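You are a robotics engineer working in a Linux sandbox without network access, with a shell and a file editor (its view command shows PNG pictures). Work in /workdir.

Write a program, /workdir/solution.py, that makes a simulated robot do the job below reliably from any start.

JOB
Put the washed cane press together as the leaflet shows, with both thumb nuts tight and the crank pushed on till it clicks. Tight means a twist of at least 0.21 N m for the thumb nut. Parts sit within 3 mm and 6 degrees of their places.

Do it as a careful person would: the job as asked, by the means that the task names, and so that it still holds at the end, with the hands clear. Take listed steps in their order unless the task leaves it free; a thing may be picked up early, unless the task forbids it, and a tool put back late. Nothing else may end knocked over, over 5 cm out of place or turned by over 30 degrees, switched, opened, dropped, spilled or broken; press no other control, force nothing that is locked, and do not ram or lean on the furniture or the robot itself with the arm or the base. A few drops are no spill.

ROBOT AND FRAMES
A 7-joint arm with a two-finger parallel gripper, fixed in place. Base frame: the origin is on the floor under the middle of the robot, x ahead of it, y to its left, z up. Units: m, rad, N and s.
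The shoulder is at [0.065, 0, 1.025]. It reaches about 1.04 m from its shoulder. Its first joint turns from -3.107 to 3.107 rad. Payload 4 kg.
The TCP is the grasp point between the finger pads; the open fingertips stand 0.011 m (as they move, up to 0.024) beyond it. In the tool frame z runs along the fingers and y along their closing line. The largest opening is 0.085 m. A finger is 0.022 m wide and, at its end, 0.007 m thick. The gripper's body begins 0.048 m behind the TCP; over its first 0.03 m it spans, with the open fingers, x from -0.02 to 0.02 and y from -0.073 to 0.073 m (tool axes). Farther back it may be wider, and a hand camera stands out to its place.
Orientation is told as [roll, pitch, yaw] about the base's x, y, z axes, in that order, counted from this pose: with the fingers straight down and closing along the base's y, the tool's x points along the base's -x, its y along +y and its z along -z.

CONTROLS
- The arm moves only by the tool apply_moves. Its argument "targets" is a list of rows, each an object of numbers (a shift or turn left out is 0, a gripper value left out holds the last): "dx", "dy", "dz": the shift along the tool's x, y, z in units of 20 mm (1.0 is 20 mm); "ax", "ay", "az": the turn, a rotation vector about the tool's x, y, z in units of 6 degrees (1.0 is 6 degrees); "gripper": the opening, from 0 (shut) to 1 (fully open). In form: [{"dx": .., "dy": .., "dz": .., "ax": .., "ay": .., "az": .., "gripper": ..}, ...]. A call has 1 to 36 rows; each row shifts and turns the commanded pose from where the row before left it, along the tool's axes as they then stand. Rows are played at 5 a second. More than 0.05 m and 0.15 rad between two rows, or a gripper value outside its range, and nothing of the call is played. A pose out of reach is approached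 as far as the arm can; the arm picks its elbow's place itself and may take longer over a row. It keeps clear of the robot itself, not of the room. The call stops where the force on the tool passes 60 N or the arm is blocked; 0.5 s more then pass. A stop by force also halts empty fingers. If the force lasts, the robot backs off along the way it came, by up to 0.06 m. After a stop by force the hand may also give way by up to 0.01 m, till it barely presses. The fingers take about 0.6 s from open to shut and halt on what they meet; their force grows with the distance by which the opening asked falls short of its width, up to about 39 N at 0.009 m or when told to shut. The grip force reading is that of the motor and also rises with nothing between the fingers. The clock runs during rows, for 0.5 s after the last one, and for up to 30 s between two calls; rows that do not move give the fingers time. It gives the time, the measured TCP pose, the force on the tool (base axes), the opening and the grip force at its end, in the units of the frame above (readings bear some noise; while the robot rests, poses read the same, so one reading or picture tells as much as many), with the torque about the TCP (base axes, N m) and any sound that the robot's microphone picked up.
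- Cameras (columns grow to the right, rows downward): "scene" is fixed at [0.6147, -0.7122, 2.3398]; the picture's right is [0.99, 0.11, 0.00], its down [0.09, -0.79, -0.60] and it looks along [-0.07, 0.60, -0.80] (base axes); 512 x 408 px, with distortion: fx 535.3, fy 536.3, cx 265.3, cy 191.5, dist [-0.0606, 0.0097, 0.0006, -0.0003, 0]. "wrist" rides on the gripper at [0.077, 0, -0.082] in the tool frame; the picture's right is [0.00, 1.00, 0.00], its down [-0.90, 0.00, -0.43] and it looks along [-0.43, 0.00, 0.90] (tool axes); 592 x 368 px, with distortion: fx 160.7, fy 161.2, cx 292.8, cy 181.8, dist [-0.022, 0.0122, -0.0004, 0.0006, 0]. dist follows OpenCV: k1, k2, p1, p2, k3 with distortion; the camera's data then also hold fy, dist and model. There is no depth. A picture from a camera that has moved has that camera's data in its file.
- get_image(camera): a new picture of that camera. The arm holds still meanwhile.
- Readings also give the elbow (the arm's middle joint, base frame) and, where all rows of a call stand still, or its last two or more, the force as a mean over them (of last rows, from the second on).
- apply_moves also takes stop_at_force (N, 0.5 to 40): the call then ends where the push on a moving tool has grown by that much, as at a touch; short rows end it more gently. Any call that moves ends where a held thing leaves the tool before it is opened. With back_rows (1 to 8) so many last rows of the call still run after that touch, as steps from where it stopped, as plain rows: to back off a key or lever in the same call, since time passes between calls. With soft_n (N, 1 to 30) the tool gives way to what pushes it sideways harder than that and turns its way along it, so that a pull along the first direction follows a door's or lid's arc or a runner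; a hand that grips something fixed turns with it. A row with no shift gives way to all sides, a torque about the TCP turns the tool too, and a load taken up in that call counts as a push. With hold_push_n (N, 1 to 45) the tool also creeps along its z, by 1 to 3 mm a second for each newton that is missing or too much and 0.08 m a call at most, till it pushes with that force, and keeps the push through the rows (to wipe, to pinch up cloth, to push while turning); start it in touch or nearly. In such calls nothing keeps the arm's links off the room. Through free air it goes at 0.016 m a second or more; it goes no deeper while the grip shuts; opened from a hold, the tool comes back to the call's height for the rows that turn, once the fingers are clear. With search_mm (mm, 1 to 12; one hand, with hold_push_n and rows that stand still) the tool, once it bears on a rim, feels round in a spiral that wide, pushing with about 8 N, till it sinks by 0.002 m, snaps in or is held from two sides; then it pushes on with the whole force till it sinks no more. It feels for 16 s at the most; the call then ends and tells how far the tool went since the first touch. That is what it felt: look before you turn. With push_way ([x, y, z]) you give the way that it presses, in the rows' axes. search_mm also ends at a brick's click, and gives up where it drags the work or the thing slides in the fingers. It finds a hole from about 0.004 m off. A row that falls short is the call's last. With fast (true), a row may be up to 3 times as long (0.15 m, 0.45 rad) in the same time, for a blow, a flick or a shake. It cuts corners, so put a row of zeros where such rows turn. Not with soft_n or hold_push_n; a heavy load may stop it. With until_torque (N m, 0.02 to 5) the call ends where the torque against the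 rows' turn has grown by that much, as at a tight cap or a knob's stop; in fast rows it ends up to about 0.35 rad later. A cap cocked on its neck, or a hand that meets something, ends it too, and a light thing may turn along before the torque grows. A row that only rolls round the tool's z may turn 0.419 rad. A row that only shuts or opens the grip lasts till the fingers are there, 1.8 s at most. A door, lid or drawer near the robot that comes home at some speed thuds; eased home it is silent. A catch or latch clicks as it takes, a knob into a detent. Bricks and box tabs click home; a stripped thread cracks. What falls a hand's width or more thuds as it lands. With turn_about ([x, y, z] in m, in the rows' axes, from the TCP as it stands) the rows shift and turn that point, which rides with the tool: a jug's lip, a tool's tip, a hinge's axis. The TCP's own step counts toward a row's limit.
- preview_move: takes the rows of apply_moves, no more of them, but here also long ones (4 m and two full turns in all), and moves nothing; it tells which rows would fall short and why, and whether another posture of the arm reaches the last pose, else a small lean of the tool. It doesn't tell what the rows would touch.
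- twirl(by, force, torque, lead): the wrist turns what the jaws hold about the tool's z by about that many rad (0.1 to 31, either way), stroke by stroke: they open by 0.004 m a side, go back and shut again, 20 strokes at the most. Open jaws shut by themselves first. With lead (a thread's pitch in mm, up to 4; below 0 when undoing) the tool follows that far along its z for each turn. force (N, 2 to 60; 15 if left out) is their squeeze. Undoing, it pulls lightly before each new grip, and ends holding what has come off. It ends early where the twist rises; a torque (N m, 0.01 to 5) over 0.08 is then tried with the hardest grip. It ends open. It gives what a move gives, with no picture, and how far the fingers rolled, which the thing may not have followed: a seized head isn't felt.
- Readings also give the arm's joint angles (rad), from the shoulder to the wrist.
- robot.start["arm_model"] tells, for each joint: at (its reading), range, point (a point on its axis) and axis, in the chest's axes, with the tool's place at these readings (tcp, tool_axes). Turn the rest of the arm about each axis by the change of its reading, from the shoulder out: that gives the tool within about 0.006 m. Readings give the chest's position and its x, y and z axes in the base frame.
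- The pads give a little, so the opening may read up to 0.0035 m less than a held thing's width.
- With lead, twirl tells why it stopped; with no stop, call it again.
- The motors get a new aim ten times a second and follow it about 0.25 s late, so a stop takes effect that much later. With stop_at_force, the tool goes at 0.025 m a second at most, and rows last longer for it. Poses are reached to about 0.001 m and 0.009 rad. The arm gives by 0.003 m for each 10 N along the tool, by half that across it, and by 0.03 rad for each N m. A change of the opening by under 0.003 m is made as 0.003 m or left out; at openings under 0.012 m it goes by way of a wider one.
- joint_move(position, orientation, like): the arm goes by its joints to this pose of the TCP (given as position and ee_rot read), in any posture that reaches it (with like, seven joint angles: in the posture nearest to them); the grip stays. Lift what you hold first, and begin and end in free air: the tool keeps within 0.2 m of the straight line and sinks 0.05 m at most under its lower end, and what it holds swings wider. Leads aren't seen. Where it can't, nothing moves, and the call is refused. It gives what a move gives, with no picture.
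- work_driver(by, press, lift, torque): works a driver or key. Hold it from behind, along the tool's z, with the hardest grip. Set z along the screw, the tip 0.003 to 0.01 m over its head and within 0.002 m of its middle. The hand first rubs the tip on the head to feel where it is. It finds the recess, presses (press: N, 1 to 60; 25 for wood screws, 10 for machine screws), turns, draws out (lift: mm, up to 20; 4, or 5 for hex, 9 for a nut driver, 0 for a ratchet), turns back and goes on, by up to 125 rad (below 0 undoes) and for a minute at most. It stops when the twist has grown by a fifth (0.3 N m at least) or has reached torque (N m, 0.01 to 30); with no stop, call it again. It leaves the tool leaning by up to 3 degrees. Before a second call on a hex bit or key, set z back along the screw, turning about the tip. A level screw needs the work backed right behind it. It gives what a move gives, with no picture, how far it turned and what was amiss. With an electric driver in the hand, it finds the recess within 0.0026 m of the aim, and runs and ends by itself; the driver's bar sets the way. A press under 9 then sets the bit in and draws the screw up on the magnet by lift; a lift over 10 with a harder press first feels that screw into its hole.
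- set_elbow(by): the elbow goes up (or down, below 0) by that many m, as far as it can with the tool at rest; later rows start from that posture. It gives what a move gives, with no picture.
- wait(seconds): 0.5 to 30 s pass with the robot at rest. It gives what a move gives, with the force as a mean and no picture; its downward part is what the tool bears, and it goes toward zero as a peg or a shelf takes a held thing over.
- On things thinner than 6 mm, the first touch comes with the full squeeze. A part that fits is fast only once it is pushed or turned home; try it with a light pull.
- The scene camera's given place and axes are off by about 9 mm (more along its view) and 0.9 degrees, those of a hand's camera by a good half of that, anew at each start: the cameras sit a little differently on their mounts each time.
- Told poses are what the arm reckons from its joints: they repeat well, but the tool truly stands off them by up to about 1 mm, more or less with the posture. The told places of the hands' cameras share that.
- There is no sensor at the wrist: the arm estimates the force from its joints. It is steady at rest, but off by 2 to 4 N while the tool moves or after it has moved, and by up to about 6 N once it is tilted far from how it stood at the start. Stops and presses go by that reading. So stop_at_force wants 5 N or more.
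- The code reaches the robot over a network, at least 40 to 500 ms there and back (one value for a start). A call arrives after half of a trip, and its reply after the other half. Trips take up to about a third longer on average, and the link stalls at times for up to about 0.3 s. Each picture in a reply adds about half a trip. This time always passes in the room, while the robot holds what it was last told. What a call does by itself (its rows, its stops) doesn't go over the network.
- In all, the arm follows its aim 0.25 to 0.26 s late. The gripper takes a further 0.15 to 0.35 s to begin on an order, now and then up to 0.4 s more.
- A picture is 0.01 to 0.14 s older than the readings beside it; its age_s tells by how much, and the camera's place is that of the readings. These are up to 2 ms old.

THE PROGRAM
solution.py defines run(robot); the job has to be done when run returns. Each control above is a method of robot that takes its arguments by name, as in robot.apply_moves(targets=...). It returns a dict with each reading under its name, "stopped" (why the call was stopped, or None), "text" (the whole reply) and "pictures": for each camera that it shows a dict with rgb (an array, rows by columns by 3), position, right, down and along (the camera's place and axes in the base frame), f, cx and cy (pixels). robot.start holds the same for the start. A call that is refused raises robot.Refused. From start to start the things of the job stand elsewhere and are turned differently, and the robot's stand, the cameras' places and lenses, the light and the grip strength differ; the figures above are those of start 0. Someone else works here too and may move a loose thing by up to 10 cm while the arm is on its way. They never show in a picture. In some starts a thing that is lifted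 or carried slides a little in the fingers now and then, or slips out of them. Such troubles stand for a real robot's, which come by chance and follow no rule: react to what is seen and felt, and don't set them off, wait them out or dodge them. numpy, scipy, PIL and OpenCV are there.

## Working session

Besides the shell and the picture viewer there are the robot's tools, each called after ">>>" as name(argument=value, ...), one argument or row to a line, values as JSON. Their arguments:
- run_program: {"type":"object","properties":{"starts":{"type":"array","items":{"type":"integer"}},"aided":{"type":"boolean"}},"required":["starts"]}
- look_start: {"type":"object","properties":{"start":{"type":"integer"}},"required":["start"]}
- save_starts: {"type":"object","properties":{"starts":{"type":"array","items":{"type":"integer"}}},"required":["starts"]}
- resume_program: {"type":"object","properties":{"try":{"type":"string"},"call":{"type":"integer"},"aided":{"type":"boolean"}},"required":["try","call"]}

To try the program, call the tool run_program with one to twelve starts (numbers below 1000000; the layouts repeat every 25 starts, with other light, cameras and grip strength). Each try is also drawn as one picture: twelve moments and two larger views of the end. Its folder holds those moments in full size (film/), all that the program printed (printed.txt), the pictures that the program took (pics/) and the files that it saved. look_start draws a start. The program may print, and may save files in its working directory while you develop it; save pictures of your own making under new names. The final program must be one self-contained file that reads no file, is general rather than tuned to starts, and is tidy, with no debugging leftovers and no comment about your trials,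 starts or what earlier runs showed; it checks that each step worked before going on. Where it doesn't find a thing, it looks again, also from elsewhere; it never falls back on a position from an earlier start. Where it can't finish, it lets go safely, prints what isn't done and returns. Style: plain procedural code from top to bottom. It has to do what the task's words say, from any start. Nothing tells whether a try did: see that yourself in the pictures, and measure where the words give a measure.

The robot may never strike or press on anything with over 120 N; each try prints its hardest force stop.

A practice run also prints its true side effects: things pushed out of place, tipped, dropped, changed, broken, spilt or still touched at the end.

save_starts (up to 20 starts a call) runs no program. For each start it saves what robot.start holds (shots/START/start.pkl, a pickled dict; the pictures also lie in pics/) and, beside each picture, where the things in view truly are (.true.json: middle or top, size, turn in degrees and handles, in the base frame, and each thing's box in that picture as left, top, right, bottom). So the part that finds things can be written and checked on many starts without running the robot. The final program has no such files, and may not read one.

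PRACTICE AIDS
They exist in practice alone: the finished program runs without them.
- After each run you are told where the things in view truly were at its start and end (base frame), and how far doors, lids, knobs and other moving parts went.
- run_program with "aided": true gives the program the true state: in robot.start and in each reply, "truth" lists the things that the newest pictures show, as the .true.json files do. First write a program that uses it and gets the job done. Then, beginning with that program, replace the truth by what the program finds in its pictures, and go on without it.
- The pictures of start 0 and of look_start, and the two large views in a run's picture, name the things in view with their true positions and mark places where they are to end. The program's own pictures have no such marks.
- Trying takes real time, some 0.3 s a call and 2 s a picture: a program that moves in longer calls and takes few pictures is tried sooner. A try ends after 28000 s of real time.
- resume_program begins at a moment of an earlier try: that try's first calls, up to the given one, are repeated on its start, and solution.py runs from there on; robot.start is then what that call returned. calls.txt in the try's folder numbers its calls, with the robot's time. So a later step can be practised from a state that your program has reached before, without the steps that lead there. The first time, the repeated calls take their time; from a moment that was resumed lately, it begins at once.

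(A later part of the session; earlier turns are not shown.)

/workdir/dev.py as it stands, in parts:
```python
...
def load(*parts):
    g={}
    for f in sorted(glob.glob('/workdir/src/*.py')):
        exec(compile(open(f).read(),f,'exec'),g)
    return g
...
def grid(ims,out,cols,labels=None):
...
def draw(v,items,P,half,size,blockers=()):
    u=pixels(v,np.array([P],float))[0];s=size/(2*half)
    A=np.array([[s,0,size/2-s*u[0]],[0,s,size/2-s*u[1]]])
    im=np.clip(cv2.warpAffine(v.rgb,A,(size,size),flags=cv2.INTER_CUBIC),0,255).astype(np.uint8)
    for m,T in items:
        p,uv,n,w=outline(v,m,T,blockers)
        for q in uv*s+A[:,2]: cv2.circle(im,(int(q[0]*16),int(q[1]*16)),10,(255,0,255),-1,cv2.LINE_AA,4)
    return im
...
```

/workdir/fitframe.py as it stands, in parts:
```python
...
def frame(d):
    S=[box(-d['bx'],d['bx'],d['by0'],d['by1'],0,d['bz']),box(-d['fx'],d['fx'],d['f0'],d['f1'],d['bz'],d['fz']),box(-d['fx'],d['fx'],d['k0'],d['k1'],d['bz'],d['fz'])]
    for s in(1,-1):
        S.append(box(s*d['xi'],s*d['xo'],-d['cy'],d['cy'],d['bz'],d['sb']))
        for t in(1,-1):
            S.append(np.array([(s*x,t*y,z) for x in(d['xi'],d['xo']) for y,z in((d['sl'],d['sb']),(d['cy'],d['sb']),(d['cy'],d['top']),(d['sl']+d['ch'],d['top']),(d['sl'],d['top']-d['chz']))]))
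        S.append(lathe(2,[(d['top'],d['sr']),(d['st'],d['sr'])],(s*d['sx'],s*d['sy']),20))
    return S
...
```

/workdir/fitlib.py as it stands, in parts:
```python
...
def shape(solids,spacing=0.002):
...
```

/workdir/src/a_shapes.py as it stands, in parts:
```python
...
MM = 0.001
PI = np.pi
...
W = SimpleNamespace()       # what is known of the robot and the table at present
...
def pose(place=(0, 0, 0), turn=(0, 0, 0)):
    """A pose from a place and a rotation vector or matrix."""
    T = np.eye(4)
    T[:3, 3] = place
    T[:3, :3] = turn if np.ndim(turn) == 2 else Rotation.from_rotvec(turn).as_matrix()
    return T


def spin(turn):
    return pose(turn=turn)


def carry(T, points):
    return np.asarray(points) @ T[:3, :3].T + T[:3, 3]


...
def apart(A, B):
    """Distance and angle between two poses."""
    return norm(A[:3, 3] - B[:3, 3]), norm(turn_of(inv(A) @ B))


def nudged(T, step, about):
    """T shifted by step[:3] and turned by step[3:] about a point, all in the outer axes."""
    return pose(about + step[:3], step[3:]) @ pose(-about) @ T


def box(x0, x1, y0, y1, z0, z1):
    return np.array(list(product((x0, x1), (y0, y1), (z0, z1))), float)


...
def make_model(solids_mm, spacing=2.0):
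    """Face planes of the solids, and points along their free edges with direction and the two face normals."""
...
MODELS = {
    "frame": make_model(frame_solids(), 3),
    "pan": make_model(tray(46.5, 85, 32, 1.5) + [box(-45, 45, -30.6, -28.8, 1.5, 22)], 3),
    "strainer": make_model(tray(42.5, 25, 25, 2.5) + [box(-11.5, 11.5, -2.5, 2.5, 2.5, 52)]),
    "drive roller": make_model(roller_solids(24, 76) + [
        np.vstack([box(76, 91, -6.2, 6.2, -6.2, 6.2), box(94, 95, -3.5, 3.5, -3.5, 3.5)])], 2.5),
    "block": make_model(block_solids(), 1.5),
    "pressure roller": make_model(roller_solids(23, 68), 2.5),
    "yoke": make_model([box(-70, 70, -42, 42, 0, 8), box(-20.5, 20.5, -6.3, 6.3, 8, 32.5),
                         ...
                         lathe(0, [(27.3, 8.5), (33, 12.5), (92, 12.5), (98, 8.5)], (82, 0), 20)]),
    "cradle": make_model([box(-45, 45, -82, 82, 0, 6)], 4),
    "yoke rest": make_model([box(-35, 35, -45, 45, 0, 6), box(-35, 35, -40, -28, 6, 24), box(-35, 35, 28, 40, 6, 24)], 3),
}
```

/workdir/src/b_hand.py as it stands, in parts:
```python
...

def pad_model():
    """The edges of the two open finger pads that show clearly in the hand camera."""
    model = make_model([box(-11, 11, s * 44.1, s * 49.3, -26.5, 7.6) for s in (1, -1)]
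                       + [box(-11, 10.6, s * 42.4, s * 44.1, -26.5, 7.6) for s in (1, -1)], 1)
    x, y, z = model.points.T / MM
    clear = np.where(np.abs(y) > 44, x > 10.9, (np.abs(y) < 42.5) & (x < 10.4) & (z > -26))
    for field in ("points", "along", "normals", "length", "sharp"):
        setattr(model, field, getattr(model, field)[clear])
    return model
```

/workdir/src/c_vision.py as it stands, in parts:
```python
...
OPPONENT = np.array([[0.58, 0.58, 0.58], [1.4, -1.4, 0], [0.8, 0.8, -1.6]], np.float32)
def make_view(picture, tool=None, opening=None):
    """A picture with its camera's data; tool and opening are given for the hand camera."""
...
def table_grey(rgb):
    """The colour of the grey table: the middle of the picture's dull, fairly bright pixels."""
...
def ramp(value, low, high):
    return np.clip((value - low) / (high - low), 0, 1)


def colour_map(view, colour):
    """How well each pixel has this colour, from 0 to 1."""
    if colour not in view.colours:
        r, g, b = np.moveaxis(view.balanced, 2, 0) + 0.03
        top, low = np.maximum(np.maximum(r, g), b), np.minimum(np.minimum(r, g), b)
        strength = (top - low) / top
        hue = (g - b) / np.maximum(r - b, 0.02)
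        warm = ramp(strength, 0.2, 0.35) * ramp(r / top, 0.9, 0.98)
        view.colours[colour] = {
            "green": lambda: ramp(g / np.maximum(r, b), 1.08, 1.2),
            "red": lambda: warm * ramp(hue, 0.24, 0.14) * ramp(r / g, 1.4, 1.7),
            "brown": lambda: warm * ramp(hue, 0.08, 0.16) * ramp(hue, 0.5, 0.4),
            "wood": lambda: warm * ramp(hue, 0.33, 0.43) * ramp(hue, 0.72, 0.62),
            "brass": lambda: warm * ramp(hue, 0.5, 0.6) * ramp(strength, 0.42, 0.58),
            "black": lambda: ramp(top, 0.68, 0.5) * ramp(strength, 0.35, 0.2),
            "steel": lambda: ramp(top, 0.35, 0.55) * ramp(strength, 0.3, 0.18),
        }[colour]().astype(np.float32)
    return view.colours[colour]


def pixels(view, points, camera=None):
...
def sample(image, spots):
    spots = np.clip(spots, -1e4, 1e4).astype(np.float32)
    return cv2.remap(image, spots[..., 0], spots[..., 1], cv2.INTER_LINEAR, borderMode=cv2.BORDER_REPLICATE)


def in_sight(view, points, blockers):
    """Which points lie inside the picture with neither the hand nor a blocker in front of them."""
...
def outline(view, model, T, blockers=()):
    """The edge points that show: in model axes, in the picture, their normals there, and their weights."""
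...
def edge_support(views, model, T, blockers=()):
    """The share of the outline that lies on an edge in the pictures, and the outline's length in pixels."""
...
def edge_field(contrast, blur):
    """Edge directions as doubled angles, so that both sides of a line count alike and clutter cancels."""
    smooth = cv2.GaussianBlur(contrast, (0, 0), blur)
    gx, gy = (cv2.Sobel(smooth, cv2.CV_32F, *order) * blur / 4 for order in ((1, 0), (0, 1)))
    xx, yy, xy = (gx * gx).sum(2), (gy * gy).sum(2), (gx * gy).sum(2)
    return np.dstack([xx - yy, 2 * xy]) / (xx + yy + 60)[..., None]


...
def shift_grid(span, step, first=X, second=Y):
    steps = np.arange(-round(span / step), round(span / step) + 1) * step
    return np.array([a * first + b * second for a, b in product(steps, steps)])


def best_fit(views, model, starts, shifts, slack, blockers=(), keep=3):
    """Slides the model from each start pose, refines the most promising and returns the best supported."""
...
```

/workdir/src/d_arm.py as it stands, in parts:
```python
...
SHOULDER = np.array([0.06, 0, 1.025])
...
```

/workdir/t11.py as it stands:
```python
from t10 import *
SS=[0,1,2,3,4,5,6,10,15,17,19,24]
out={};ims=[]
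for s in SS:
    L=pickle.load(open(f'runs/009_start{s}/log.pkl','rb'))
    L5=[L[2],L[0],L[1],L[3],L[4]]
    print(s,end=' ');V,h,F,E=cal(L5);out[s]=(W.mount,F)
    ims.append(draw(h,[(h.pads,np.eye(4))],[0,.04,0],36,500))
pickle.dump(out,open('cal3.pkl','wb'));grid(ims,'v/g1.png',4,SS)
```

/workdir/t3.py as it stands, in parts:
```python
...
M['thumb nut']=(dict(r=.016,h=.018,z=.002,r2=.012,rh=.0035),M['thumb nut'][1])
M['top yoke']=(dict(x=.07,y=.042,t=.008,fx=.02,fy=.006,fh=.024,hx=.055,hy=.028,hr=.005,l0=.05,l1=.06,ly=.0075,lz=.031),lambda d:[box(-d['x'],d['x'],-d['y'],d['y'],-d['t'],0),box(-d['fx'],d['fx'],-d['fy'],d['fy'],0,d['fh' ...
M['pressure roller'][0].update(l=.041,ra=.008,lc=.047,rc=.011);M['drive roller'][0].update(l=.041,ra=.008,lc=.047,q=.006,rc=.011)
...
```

```bash
cd /workdir; python - <<'E'
s=open('/workdir/src/b_hand.py').read()
i=s.index('def pad_model')
s=s[:i]+'''def pad_model():
    """The edges of the two open finger pads that show clearly in the hand camera."""
    model = make_model([box(-10.5, 9.1, s * 45.3, s * 50.7, -25.1, 10.2) for s in (1, -1)]
                       + [box(-10.5, 8.7, s * 42.55, s * 45.3, -25.1, 10.2) for s in (1, -1)], 1)
    x, y, z = model.points.T / MM
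    clear = np.where(np.abs(y) > 45.2, x > 9, (np.abs(y) < 42.6) & (x < 8.5) & (z > -24.6))
    for field in ("points", "along", "normals", "length", "sharp"):
        setattr(model, field, getattr(model, field)[clear])
    return model
'''
open('/workdir/src/b_hand.py','w').write(s)
E
python t11.py | grep mount | sed 's/np.float64//g'
```

```text
mount [-2.43 -2.26 -5.15] [0.0041 0.0094 0.0028] F [0.5309 0.3882 0.7401] [-0.0016 -0.     -0.7863] [(0.71), (0.68), (0.58), (0.65), (0.63), (0.91)] 2.467933416366577
mount [-4.01 -5.1  -2.35] [-0.0092 -0.0004 -0.0026] F [0.5306 0.3885 0.7397] [-1.700e-03 -1.000e-04 -7.855e-01] [(0.7), (0.62), (0.67), (0.69), (0.65), (0.92)] 2.380856513977051
mount [ 1.74  5.46 -1.32] [-0.0063  0.0045 -0.0042] F [0.5501 0.0508 0.7401] [ 3.0000e-04 -4.0000e-04 -1.5692e+00] [(0.64), (0.6), (0.68), (0.66), (0.59), (0.88)] 2.235158920288086
mount [-2.38  1.39 -0.81] [ 0.0013  0.     -0.0025] F [0.5306 0.318  0.7403] [-1.000e-03 -4.000e-04 -7.845e-01] [(0.72), (0.65), (0.63), (0.68), (0.61), (0.92)] 2.5240795612335205
mount [ 0.18 -2.6   4.47] [0.0036 0.0041 0.0007] F [ 0.5497 -0.1999  0.7394] [-1.8000e-03  5.0000e-04 -1.5709e+00] [(0.67), (0.54), (0.53), (0.64), (0.59), (0.9)] 2.3936057090759277
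mount [-0.22 -0.1   5.59] [ 0.008  -0.0047 -0.0023] F [0.5653 0.2822 0.7401] [-0.0019  0.0008 -0.787 ] [(0.77), (0.63), (0.68), (0.7), (0.59), (0.92)] 2.375748872756958
mount [ 1.02  3.36 -5.32] [-0.0024  0.0014 -0.002 ] F [0.5306 0.3181 0.7404] [-2.000e-04 -1.400e-03 -7.852e-01] [(0.71), (0.7), (0.71), (0.68), (0.68), (0.93)] 2.3706657886505127
mount [-4.47  0.8  -2.89] [-0.0095  0.0074 -0.0035] F [0.5306 0.3172 0.7399] [-5.000e-04 -7.000e-04 -7.892e-01] [(0.63), (0.6), (0.61), (0.63), (0.62), (0.91)] 2.2399301528930664
mount [-1.34 -2.14 -1.5 ] [ 0.0014  0.0061 -0.0042] F [0.4948 0.3534 0.7394] [-1.400e-03  3.000e-04 -7.871e-01] [(0.61), (0.53), (0.62), (0.57), (0.58), (0.86)] 2.2452313899993896
mount [ 0.17  1.47 -6.  ] [-0.0031 -0.0016 -0.0031] F [ 0.5502 -0.0997  0.7407] [-8.0000e-04  7.0000e-04 -1.5686e+00] [(0.74), (0.64), (0.74), (0.69), (0.65), (0.93)] 2.360116958618164
mount [-2.1  -2.59 -3.23] [0.0029 0.     0.0073] F [0.5652 0.2829 0.7399] [-2.000e-04  9.000e-04 -7.791e-01] [(0.67), (0.64), (0.69), (0.67), (0.62), (0.93)] 2.3882484436035156
mount [0.96 2.67 1.34] [ 0.0046 -0.0048 -0.0004] F [0.5655 0.2825 0.7402] [-1.100e-03  7.000e-04 -7.847e-01] [(0.69), (0.62), (0.63), (0.69), (0.6), (0.92)] 2.158991813659668
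```

```bash
cd /workdir; cat > src/e_find.py <<'E'


# ---------------------------------------------------------------- finding things on the table

CELL = 0.004
GRID = np.moveaxis(np.mgrid[-0.25:1.0:CELL, -0.9:1.0:CELL], 0, -1)


def table_map(views, image_of, height, blockers=()):
    """A value of the pictures, laid out on a level plane and averaged over the views that show each spot."""
    points = np.dstack([GRID, np.full(GRID.shape[:2], height)])
    coarse = cv2.resize(points, None, fx=1 / 3, fy=1 / 3)
    total, weights = 0, 1e-6
    for view in views:
        if not hasattr(view, "open"):
            shown = in_sight(view, coarse.reshape(-1, 3), blockers).reshape(coarse.shape[:2]).astype(np.float32)
            view.open = cv2.resize(cv2.erode(shown, np.ones((3, 3))), points.shape[1::-1])
        weight = view.open / np.square(points - view.camera[:3, 3]).sum(2) ** 2
        total, weights = total + weight * sample(image_of(view), pixels(view, points)), weights + weight
    return (total / weights).astype(np.float32)
E
cat > data.py <<'E'
from dev import *
SS=[0,1,2,3,4,5,6,10,15,17,19,24]
CAL=pickle.load(open('/workdir/cal3.pkl','rb'))
def views(s):
    L=pickle.load(open(f'/workdir/runs/009_start{s}/log.pkl','rb'));W.mount,W.frame=CAL[s];W.grey=None
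    T={}
    for l in L:
        for t in l[4] or []: T[(t['name'],tuple(t['centre']))]=t
    return [make_view(l[1],l[2],l[3]) for l in L],list(T.values())
E
cat > t13.py <<'E'
from data import *
ims=[]
for s in (1,2,4,15,17,10):
    V,T=views(s);bl=[(MODELS['frame'],W.frame)];t=time.time()
    im=np.dstack([table_map(V,lambda v:v.balanced[...,k].copy()*150,.755,bl) for k in range(3)]);print(time.time()-t,[table_grey(v.rgb).round().tolist() for v in V[::2]])
    col={'green':(0,255,0),'red':(255,0,0),'brown':(255,0,255),'wood':(0,255,255),'brass':(255,255,0),'black':(255,255,255)}
    cm=sum(table_map(V,lambda v:colour_map(v,c),.755,bl)[...,None]*np.array(k) for c,k in col.items())
    ims+=[im,cm]
grid(ims,'v/g1.png',4)
print([t for t in T if t['name'] in('roller cradle','yoke rest')])
E
python t13.py
```

```text
0.7448720932006836 [[150.0, 153.0, 148.0], [161.0, 164.0, 157.0], [146.0, 149.0, 142.0], [147.0, 150.0, 144.0], [145.0, 147.0, 140.0]]
0.4380497932434082 [[165.0, 167.0, 157.0], [170.0, 172.0, 161.0], [168.0, 170.0, 160.0], [177.0, 179.0, 167.0], [158.0, 159.0, 148.0]]
0.5451853275299072 [[167.0, 169.0, 164.0], [150.0, 151.0, 145.0], [142.0, 144.0, 139.0], [149.0, 152.0, 148.0], [142.0, 143.0, 138.0]]
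0.4889705181121826 [[118.0, 122.0, 119.0], [110.0, 113.0, 109.0], [104.0, 108.0, 104.0], [105.0, 109.0, 105.0], [107.0, 110.0, 105.0]]
0.7770071029663086 [[157.0, 153.0, 145.0], [146.0, 142.0, 133.0], [144.0, 140.0, 131.0], [142.0, 138.0, 131.0], [142.0, 137.0, 129.0]]
0.5587472915649414 [[145.0, 143.0, 136.0], [151.0, 148.0, 141.0], [157.0, 154.0, 145.0], [154.0, 151.0, 144.0], [145.0, 142.0, 134.0]]
[{'name': 'roller cradle', 'centre': [0.657, 0.228, 0.749], 'size': [0.1, 0.17, 0.018], 'yaw': -31.0, 'tilt': 0, 'foot_top_z': [0.74, 0.758]}, {'name': 'yoke rest', 'centre': [0.293, 0.569, 0.752], 'size': [0.07, 0.09, 0.024], 'yaw': -45.0, 'tilt': 0, 'foot_top_z': [0.74, 0.764]}]
```

View /workdir/v/g1.png

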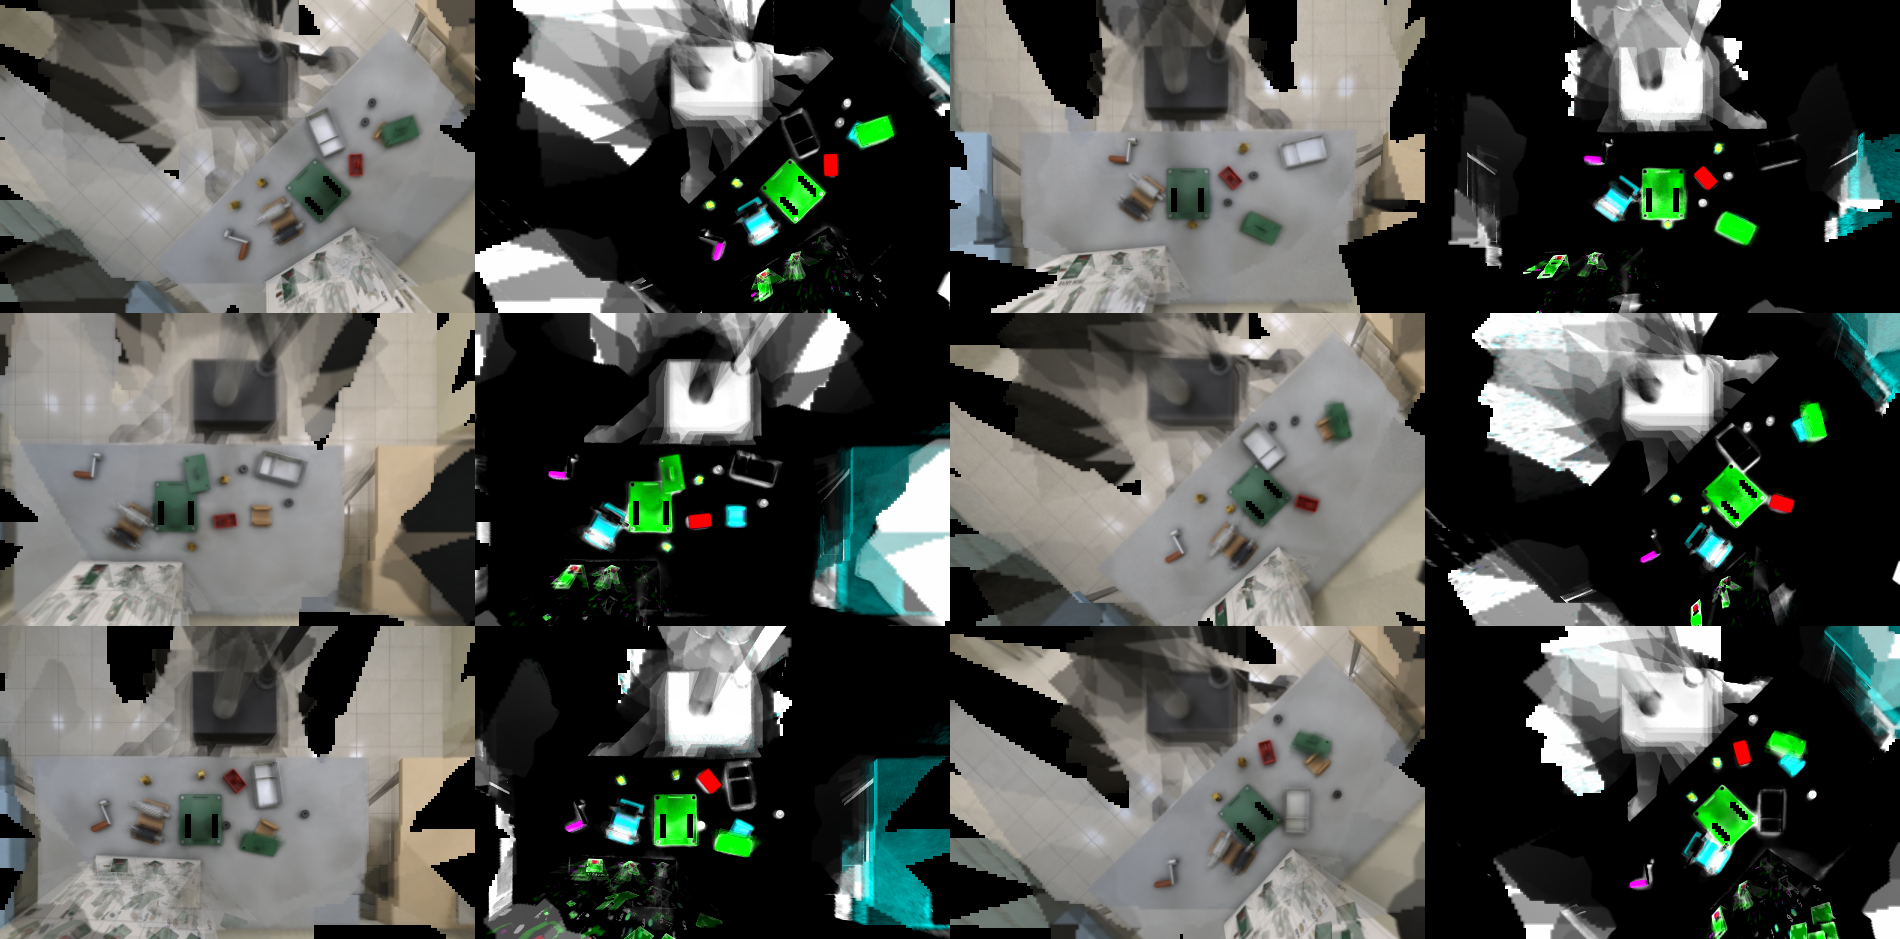

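```bash
cd /workdir; cat > t14.py <<'E'
from data import *
ims=[]
for s,name,h in ((0,'roller cradle',55),(10,'roller cradle',55),(0,'yoke rest',35),(24,'yoke rest',50),(17,'yoke rest',50),(1,'yoke rest',50)):
    V,T=views(s);t=[t for t in T if t['name']==name][0];c=np.array(t['centre']);m=MODELS[name.replace('roller ','')];P=pose([*c[:2],.74],np.radians(t['yaw'])*Z)
    V.sort(key=lambda v:-outline(v,m,P,[(MODELS['frame'],W.frame)])[3].sum())
    ims+=[draw(v,[(m,P)],c,h,480) for v in V[:2]]
    print([t for t in T if t['name']=='top yoke'])
grid(ims,'v/g1.png',4)
E
python t14.py
```

```text
[{'name': 'top yoke', 'centre': [0.485, 0.722, 0.767], 'size': [0.14, 0.084, 0.055], 'yaw': 95.0, 'tilt': 0, 'foot_top_z': [0.74, 0.794], 'handles': [[0.485, 0.722, 0.784]]}]
[{'name': 'top yoke', 'centre': [0.219, 0.548, 0.766], 'size': [0.14, 0.084, 0.055], 'yaw': 73.0, 'tilt': 29, 'foot_top_z': [0.722, 0.81], 'handles': [[0.211, 0.55, 0.781]]}]
[{'name': 'top yoke', 'centre': [0.485, 0.722, 0.767], 'size': [0.14, 0.084, 0.055], 'yaw': 95.0, 'tilt': 0, 'foot_top_z': [0.74, 0.794], 'handles': [[0.485, 0.722, 0.784]]}]
[{'name': 'top yoke', 'centre': [0.382, 0.651, 0.766], 'size': [0.14, 0.084, 0.055], 'yaw': 15.0, 'tilt': 29, 'foot_top_z': [0.722, 0.81], 'handles': [[0.379, 0.659, 0.781]]}]
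[{'name': 'top yoke', 'centre': [0.623, 0.133, 0.766], 'size': [0.14, 0.084, 0.055], 'yaw': -102.0, 'tilt': 29, 'foot_top_z': [0.722, 0.81], 'handles': [[0.631, 0.131, 0.781]]}]
[{'name': 'top yoke', 'centre': [0.274, 0.692, 0.771], 'size': [0.14, 0.084, 0.055], 'yaw': -72.0, 'tilt': 3, 'foot_top_z': [0.74, 0.802], 'handles': [[0.274, 0.693, 0.788]]}]
```

View /workdir/v/g1.png

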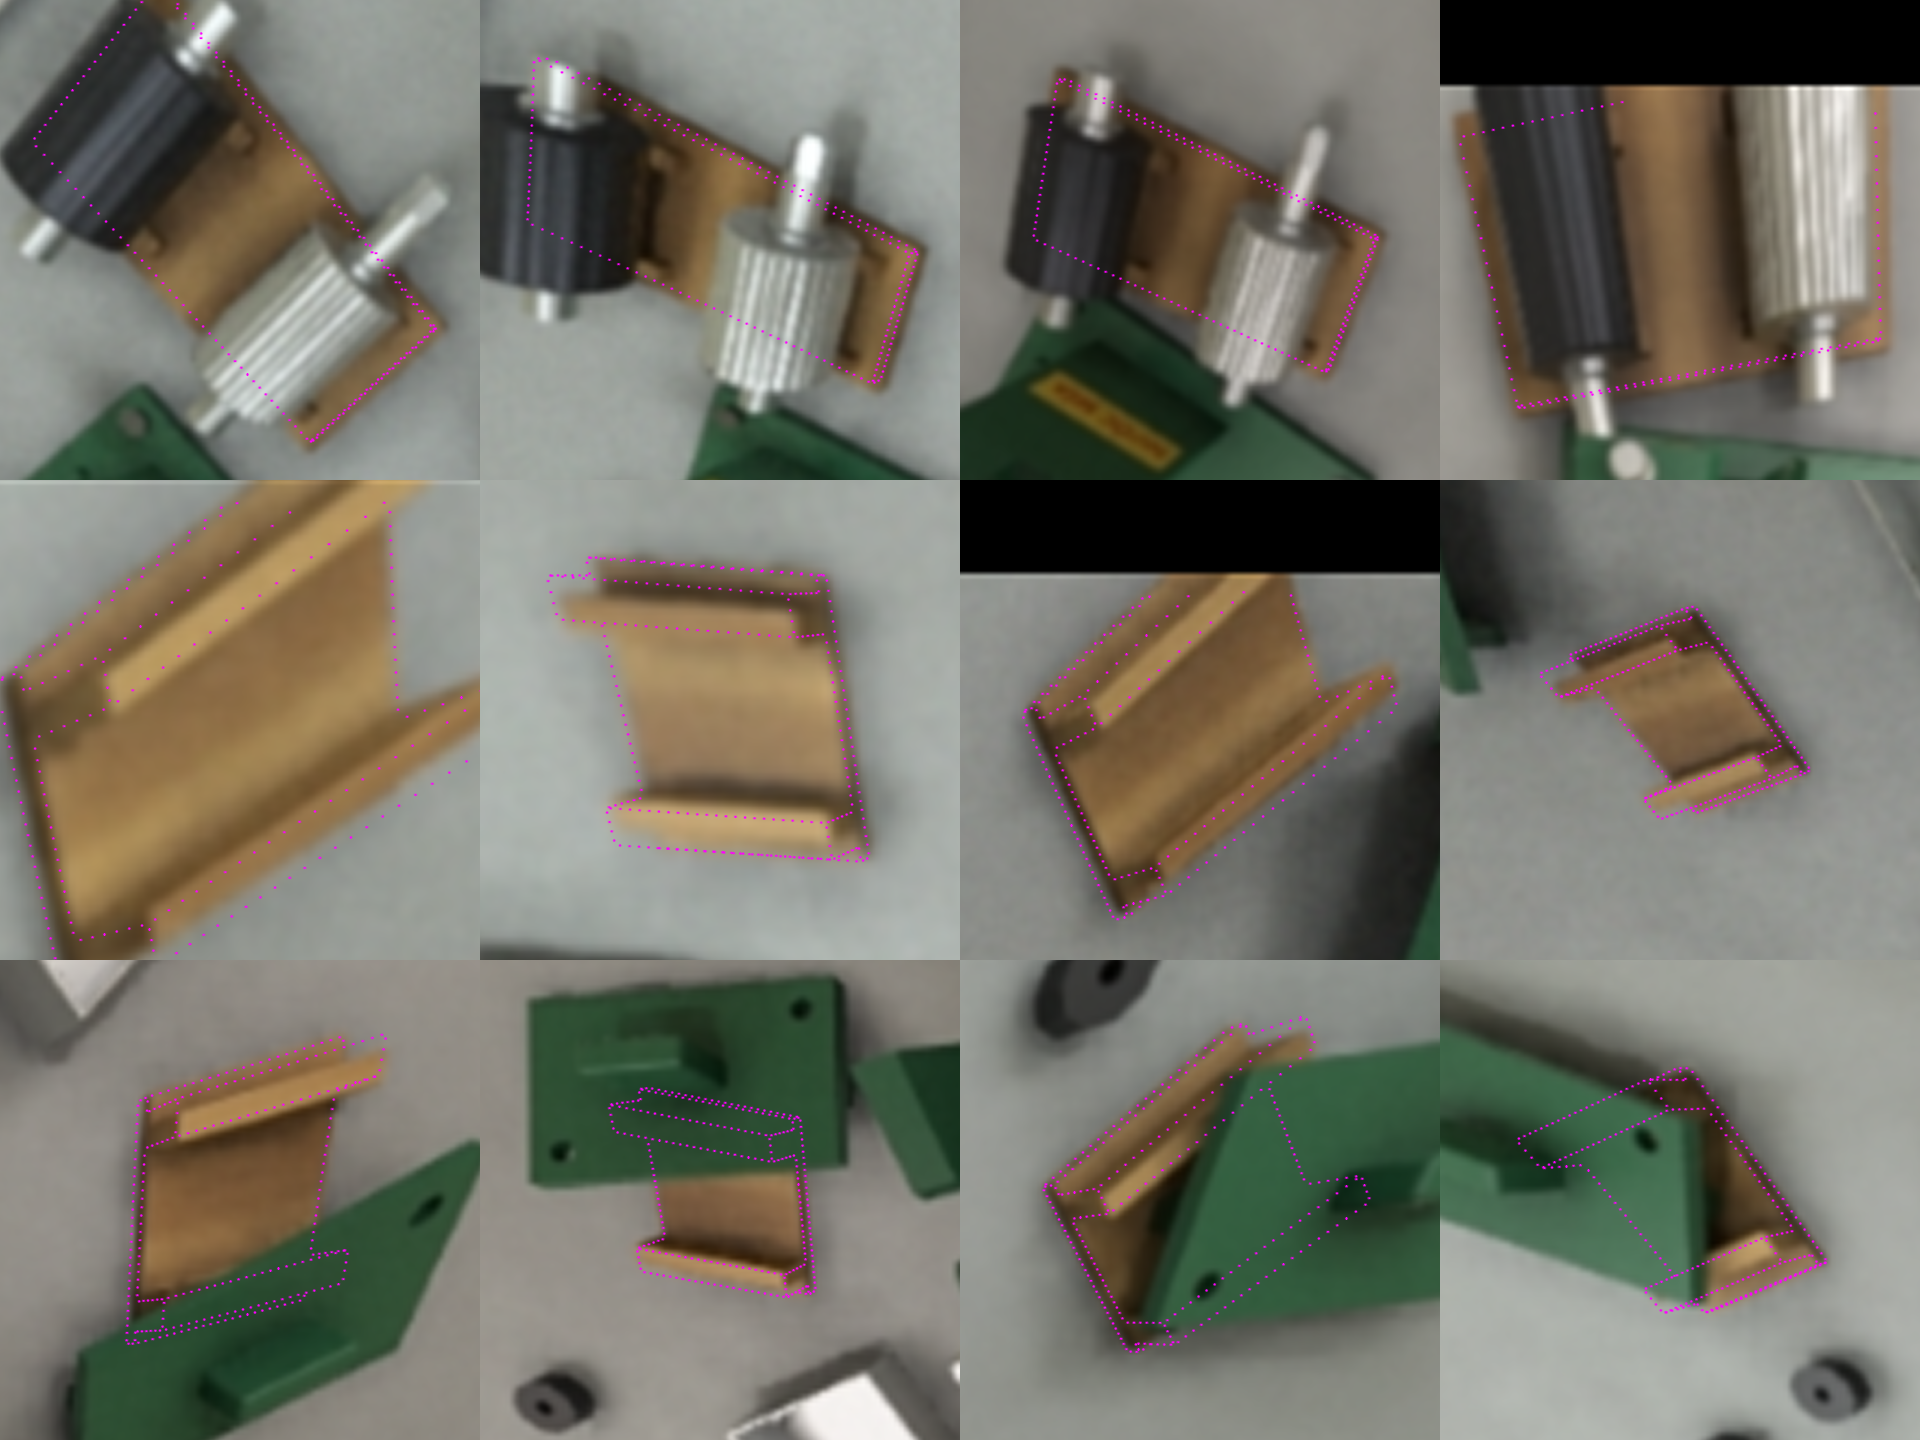

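```bash
cd /workdir; python - <<'E'
s=open('src/a_shapes.py').read()
s=s.replace('''make_model([box(-45, 45, -82, 82, 0, 6)], 4)''','''make_model([box(-50, 50, -85, 85, 0, 9)] + [box(x - 4, x + 4, y - 3, y + 3, 9, 18)
                                                        for x in (-30, 30) for y in (-69, -26, 26, 69)], 4)''')
s=s.replace("box(-35, 35, -40, -28, 6, 24), box(-35, 35, 28, 40, 6, 24)","box(-35, 35, -34, -26, 6, 24), box(-35, 35, 26, 34, 6, 24)")
s=s.replace("box(-35, 35, -45, 45, 0, 6)","box(-35, 35, -45, 45, 0, 6)")
open('src/a_shapes.py','w').write(s)
s=open('src/c_vision.py').read()
s=s.replace('''            "steel": lambda: ramp(top, 0.35, 0.55) * ramp(strength, 0.3, 0.18),''','''            "steel": lambda: ramp(top, 0.3, 0.5) * ramp(strength, 0.3, 0.18),''')
open('src/c_vision.py','w').write(s)
E
cat > src/e_find.py <<'E'


# ---------------------------------------------------------------- finding things on the table

CELL = 0.004
GRID = np.moveaxis(np.mgrid[-0.25:1.0:CELL, -0.9:1.0:CELL], 0, -1)
LEVEL = np.zeros(3)


def looks(colour, solids, period, lies=(LEVEL,), lift=0.0):
    """How a thing shows: its colour and the solids that have it, the yaw after which it looks the same,
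    the turns in which it can lie, and how high its usual support is."""
    return SimpleNamespace(colour=colour, solids=solids, period=period, lies=lies, lift=lift)


LOOKS = {
    "yoke": looks("green", [0], PI, (LEVEL, 0.5 * X, -0.5 * X)),
    "strainer": looks("red", [0, 1, 2, 3, 4], PI),
    "crank": looks("brown", [2], 2 * PI),
    "pan": looks("steel", [0], 2 * PI),
    "pressure roller": looks("black", [0], PI, lift=0.009),
    "drive roller": looks("steel", [0], 2 * PI, lift=0.009),
    "block": looks("brass", [0, 1, 2], PI),
    "nut": looks("black", [0], 0.1),
    "cradle": looks("wood", [0], PI),
    "yoke rest": looks("wood", [0], PI),
}


def lying(kind, turn, spot=(0, 0), yaw=0.0):
    """The pose of a thing that lies on the table, turned so, with its middle over the spot."""
    model, T = MODELS[kind], spin(yaw * Z) @ spin(turn)
    foot = carry(T, model.corners)[:, 2].min()
    return pose([*(spot - carry(T, model.middle)[:2]), W.table - foot]) @ T


def top_view(views, height, blockers):
    """The pictures laid out on a level plane, averaged over those that show each spot."""
    points = np.dstack([GRID, np.full(GRID.shape[:2], height)])
    coarse = cv2.resize(points, None, fx=1 / 3, fy=1 / 3)
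    total, weights = 1e-3, 1e-3
    for view in views:
        shown = in_sight(view, coarse.reshape(-1, 3), blockers).reshape(coarse.shape[:2]).astype(np.float32)
        shown = cv2.resize(cv2.erode(shown, np.ones((3, 3))), points.shape[1::-1])
        weight = (shown / np.square(points - view.camera[:3, 3]).sum(2) ** 2)[..., None]
        total, weights = total + weight * sample(view.balanced, pixels(view, points)), weights + weight
    balanced = (total / weights).astype(np.float32)
    return SimpleNamespace(balanced=balanced, colours={}, field=edge_field(150 * balanced @ OPPONENT.T, 0.8))


def footprint(solids, T, origin, shape):
    """The cells that the solids cover, seen from above; origin is the place of the first cell."""
    mask = np.zeros(shape, np.uint8)
    for corners in solids:
        spots = (carry(T, corners)[:, :2] - origin)[:, ::-1] / CELL * 16
        cv2.fillConvexPoly(mask, cv2.convexHull(spots.round().astype(np.int32)), 255, cv2.LINE_AA, 4)
    return mask.astype(np.float32) / 255


def likely_spots(top, kind, turn, allowed, count):
    """The poses at which the thing's colour and outline match the top view best."""
    model, look = MODELS[kind], LOOKS[kind]
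    half = int(model.radius / CELL) + 4
    yaws = np.arange(0, min(look.period, 2 * PI) - 0.01, min(0.008 / model.radius, 0.3))
    scores = []
    for yaw in yaws:
        place = (lying(kind, turn, yaw=yaw), -half * CELL, (2 * half + 1,) * 2)
        whole, tinted = footprint(model.solids, *place), footprint([model.solids[k] for k in look.solids], *place)
        edges = edge_field(np.dstack([whole * 200] * 3), 0.8)
        colours = tinted / tinted.sum()
        if look.colour != "steel":
            ring = cv2.dilate(whole, np.ones((7, 7))) - cv2.dilate(whole, np.ones((3, 3)))
            colours -= 0.7 * ring / ring.sum()
        scores.append(cv2.filter2D(colour_map(top, look.colour), -1, colours) + 1.5 * sum(
            cv2.filter2D(top.field[..., k], -1, edges[..., k]) for k in (0, 1)) / norm(edges, axis=2).sum())
    best, which, found = np.max(scores, 0) * allowed, np.argmax(scores, 0), []
    for _ in range(count):
        cell = np.unravel_index(best.argmax(), best.shape)
        found.append((best[cell], GRID[cell], yaws[which[cell]]))
        best[norm(GRID - GRID[cell], axis=2) < max(0.02, 0.4 * model.radius)] = 0
    return found


def colour_fill(views, kind, T, blockers):
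    """How well the thing's inside has its colour in the pictures."""
    look = LOOKS[kind]
    solids = [MODELS[kind].solids[k] for k in look.solids]
    points = carry(T, np.vstack([s.mean(0) + share * (s - s.mean(0)) for s in solids for share in (0.4, 0.7)]))
    values = [sample(colour_map(view, look.colour), pixels(view, points)[None])[0][in_sight(view, points, blockers)]
              for view in views]
    return np.concatenate(values + [[0]]).mean()


def likeness(views, kind, T, blockers=()):
    return edge_support(views, MODELS[kind], T, blockers)[0] * (0.3 + 0.7 * colour_fill(views, kind, T, blockers))


def best_views(views, kind, T, blockers, count):
    points = carry(T, MODELS[kind].points[::5])
    return sorted(views, key=lambda view: -in_sight(view, points, blockers).mean() ** 2
                  / norm(points.mean(0) - view.camera[:3, 3]))[:count]


def fit_near(views, kind, T, blockers, span=0.01, twist=0.12):
    """The best pose of a lying thing near T; also tried end for end, where only details tell its ends apart."""
    model, period = MODELS[kind], LOOKS[kind].period
    twists = [0] if period < 1 else [a + b for a in (0, -twist, twist) for b in np.arange(0, period - 0.1, PI)]
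    starts = [nudged(T, np.r_[0, 0, 0, 0, 0, a], carry(T, model.middle)) for a in twists]
    tilt = 0.05 if kind == "yoke" else 0
    slack = [0.005, 0.005, 0.003 if kind == "yoke" or LOOKS[kind].lift else 0.0007, tilt, tilt, 0.15 * (period > 1)]
    return best_fit(views, model, starts, shift_grid(span, 0.0015), slack, blockers)
E
cat > t15.py <<'E'
from data import *
NAME={'yoke':'top yoke','strainer':'pulp strainer','crank':'press crank','pan':'juice pan','block':'bearing block','nut':'thumb nut','cradle':'roller cradle'}
def err(kind,T,tr):
    c=carry(T,MODELS[kind].middle);ts=[t for t in tr if t['name']==NAME.get(kind,kind)]
    if not ts: return None
    t=min(ts,key=lambda t:norm(c-t['centre']));yaw=np.degrees(np.arctan2(T[1,0],T[0,0]))
    off={'crank':-90,'drive roller':-138.7+0,'pressure roller':-90}.get(kind,0);per=np.degrees(LOOKS[kind].period)
    return ((c-t['centre'])*1e3).round(1).tolist(),round((yaw-t['yaw']-off+per/2)%per-per/2,1)
if __name__=='__main__':
  for s in map(int,sys.argv[1:]):
    V,tr=views(s);bl=[(MODELS['frame'],W.frame)];W.table=W.frame[2,3];t=time.time()
    allowed=(norm(GRID-W.frame[:2,3],axis=2)<.65)&(norm(GRID-SHOULDER[:2],axis=2)>.2)&(footprint(MODELS['frame'].solids,W.frame,GRID[0,0],GRID.shape[:2])<.5)
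    tops={h:top_view(V,W.table+h,bl) for h in(.012,.03)}
    for kind,look in LOOKS.items():
        top=tops[.012 if kind in('nut','crank','cradle','yoke rest') else .03];res=[]
        for turn in look.lies:
            for sc,spot,yaw in likely_spots(top,kind,turn,allowed,4 if kind in('nut','block') else 2):
                T=pose(look.lift*Z)@lying(kind,turn,spot,yaw);vs=best_views(V,kind,T,bl,4);T=fit_near(vs,kind,T,bl)
                res.append((likeness(vs,kind,T,bl),sc,colour_fill(vs,kind,T,bl),T))
        res.sort(key=lambda r:-r[0]);n=2 if kind in('nut','block') else 1
        print(s,kind,['%.2f(%.2f,%.2f)'%r[:3] for r in res[:n+1]],[err(kind,r[3],tr) for r in res[:n]],'%.0fs'%(time.time()-t))
        bl=bl+[(MODELS[kind],r[3]) for r in res[:n]]
E
python t15.py 4 10 17| sed 's/np.float64//g'
```

```text
4 yoke ['0.46(1.51,0.55)', '0.29(1.53,0.56)'] [([-0.3, 0.2, -2.1], (-0.5))] 6s
4 strainer ['0.53(2.00,0.88)', '0.26(1.15,0.59)'] [([0.4, -0.4, -1.1], (-0.4))] 7s
4 crank ['0.59(1.49,0.94)', '0.25(1.21,0.95)'] [([-0.4, 1.0, -0.3], (0.1))] 10s
4 pan ['0.58(1.89,0.98)', '0.15(1.69,0.98)'] [([0.2, -1.1, -1.5], (0.3))] 12s
4 pressure roller ['0.59(1.57,0.98)', '0.18(1.20,0.37)'] [([0.2, -0.1, -0.4], (-8.6))] 13s
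4 drive roller ['0.47(1.69,0.99)', '0.22(1.66,0.99)'] [([0.1, 0.3, -1.5], (-8.1))] 16s
4 block ['0.49(1.43,0.74)', '0.42(1.56,0.66)', '0.09(0.79,0.00)'] [([-0.4, 0.0, -0.2], (-0.8)), ([0.4, 0.2, -0.2], (0.7))] 17s
4 nut ['0.62(2.04,0.81)', '0.51(1.88,0.65)', '0.12(1.29,0.28)'] [([-0.4, 0.8, -0.5], (0.1)), ([-0.2, 0.9, -0.6], (2.0))] 18s
4 cradle ['0.50(0.97,0.77)', '0.10(0.98,0.00)'] [([-0.7, 0.2, -0.7], (-0.4))] 19s
4 yoke rest ['0.69(1.83,0.98)', '0.05(1.34,0.00)'] [([-0.1, 0.5, -1.0], (-0.0))] 20s
10 yoke ['0.68(1.65,0.93)', '0.26(1.57,0.73)'] [([1.6, -0.9, -1.5], (-0.4))] 5s
10 strainer ['0.54(2.01,0.91)', '0.26(1.11,0.59)'] [([1.6, -1.0, -0.6], (-0.2))] 6s
10 crank ['0.66(1.45,0.94)', '0.24(1.23,0.93)'] [([-0.4, -0.9, 0.6], (-0.1))] 8s
10 pan ['0.61(1.81,0.98)', '0.30(1.63,0.98)'] [([1.5, -1.3, 0.2], (-0.3))] 12s
10 pressure roller ['0.61(1.45,0.98)', '0.09(1.37,0.62)'] [([0.1, -1.4, 0.1], (-9.5))] 13s
10 drive roller ['0.51(1.71,1.00)', '0.12(1.67,0.56)'] [([-0.1, -1.5, -0.9], (-9.0))] 15s
10 block ['0.60(1.54,0.86)', '0.43(1.26,0.53)', '0.10(0.88,0.00)'] [([-0.4, 0.1, 0.3], (-0.5)), ([0.1, -0.7, 0.4], (-1.3))] 17s
10 nut ['0.68(2.26,1.00)', '0.65(2.15,0.87)', '0.26(1.20,1.00)'] [([1.3, -1.1, -0.3], (2.6)), ([0.1, 0.3, -0.1], (-0.1))] 17s
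10 cradle ['0.38(0.91,0.86)', '0.19(0.84,0.48)'] [([-12.3, 46.0, -0.3], (-89.4))] 18s
10 yoke rest ['0.66(1.36,0.98)', '0.21(1.18,0.86)'] [([1.9, -0.2, -0.5], (-0.2))] 20s
17 yoke ['0.69(1.98,0.98)', '0.38(1.21,0.97)'] [([-0.9, 0.5, -0.3], (0.0))] 6s
17 strainer ['0.64(1.97,0.92)', '0.09(1.13,0.00)'] [([-0.0, 0.1, 0.2], (-0.1))] 7s
17 crank ['0.69(1.68,0.99)', '0.31(1.31,0.98)'] [([0.3, 0.0, 0.8], (-0.2))] 9s
17 pan ['0.62(1.82,0.98)', '0.08(1.60,0.97)'] [([0.7, -0.1, -0.3], (0.7))] 12s
17 pressure roller ['0.69(1.63,0.97)', '0.17(1.16,0.94)'] [([0.9, 1.0, 1.2], (-8.6))] 13s
17 drive roller ['0.63(1.65,1.00)', '0.18(1.60,0.82)'] [([0.2, 0.4, 0.1], (-8.7))] 16s
17 block ['0.53(1.34,0.64)', '0.41(1.09,0.39)', '0.10(0.80,0.00)'] [([1.8, -0.5, 1.2], (-0.5)), ([1.0, 0.3, 1.2], (1.1))] 17s
17 nut ['0.73(1.73,1.00)', '0.72(2.12,0.86)', '0.18(1.41,0.99)'] [([0.2, -0.3, 0.8], (-0.9)), ([-0.9, 1.2, 0.9], (2.6))] 17s
17 cradle ['0.23(0.95,0.01)', '0.09(0.88,0.00)'] [([1.2, 1.3, 0.0], (0.3))] 19s
17 yoke rest ['0.10(1.28,0.15)', '0.07(1.10,0.00)'] [([-28.2, -444.3, 0.7], (-80.4))] 20s
```

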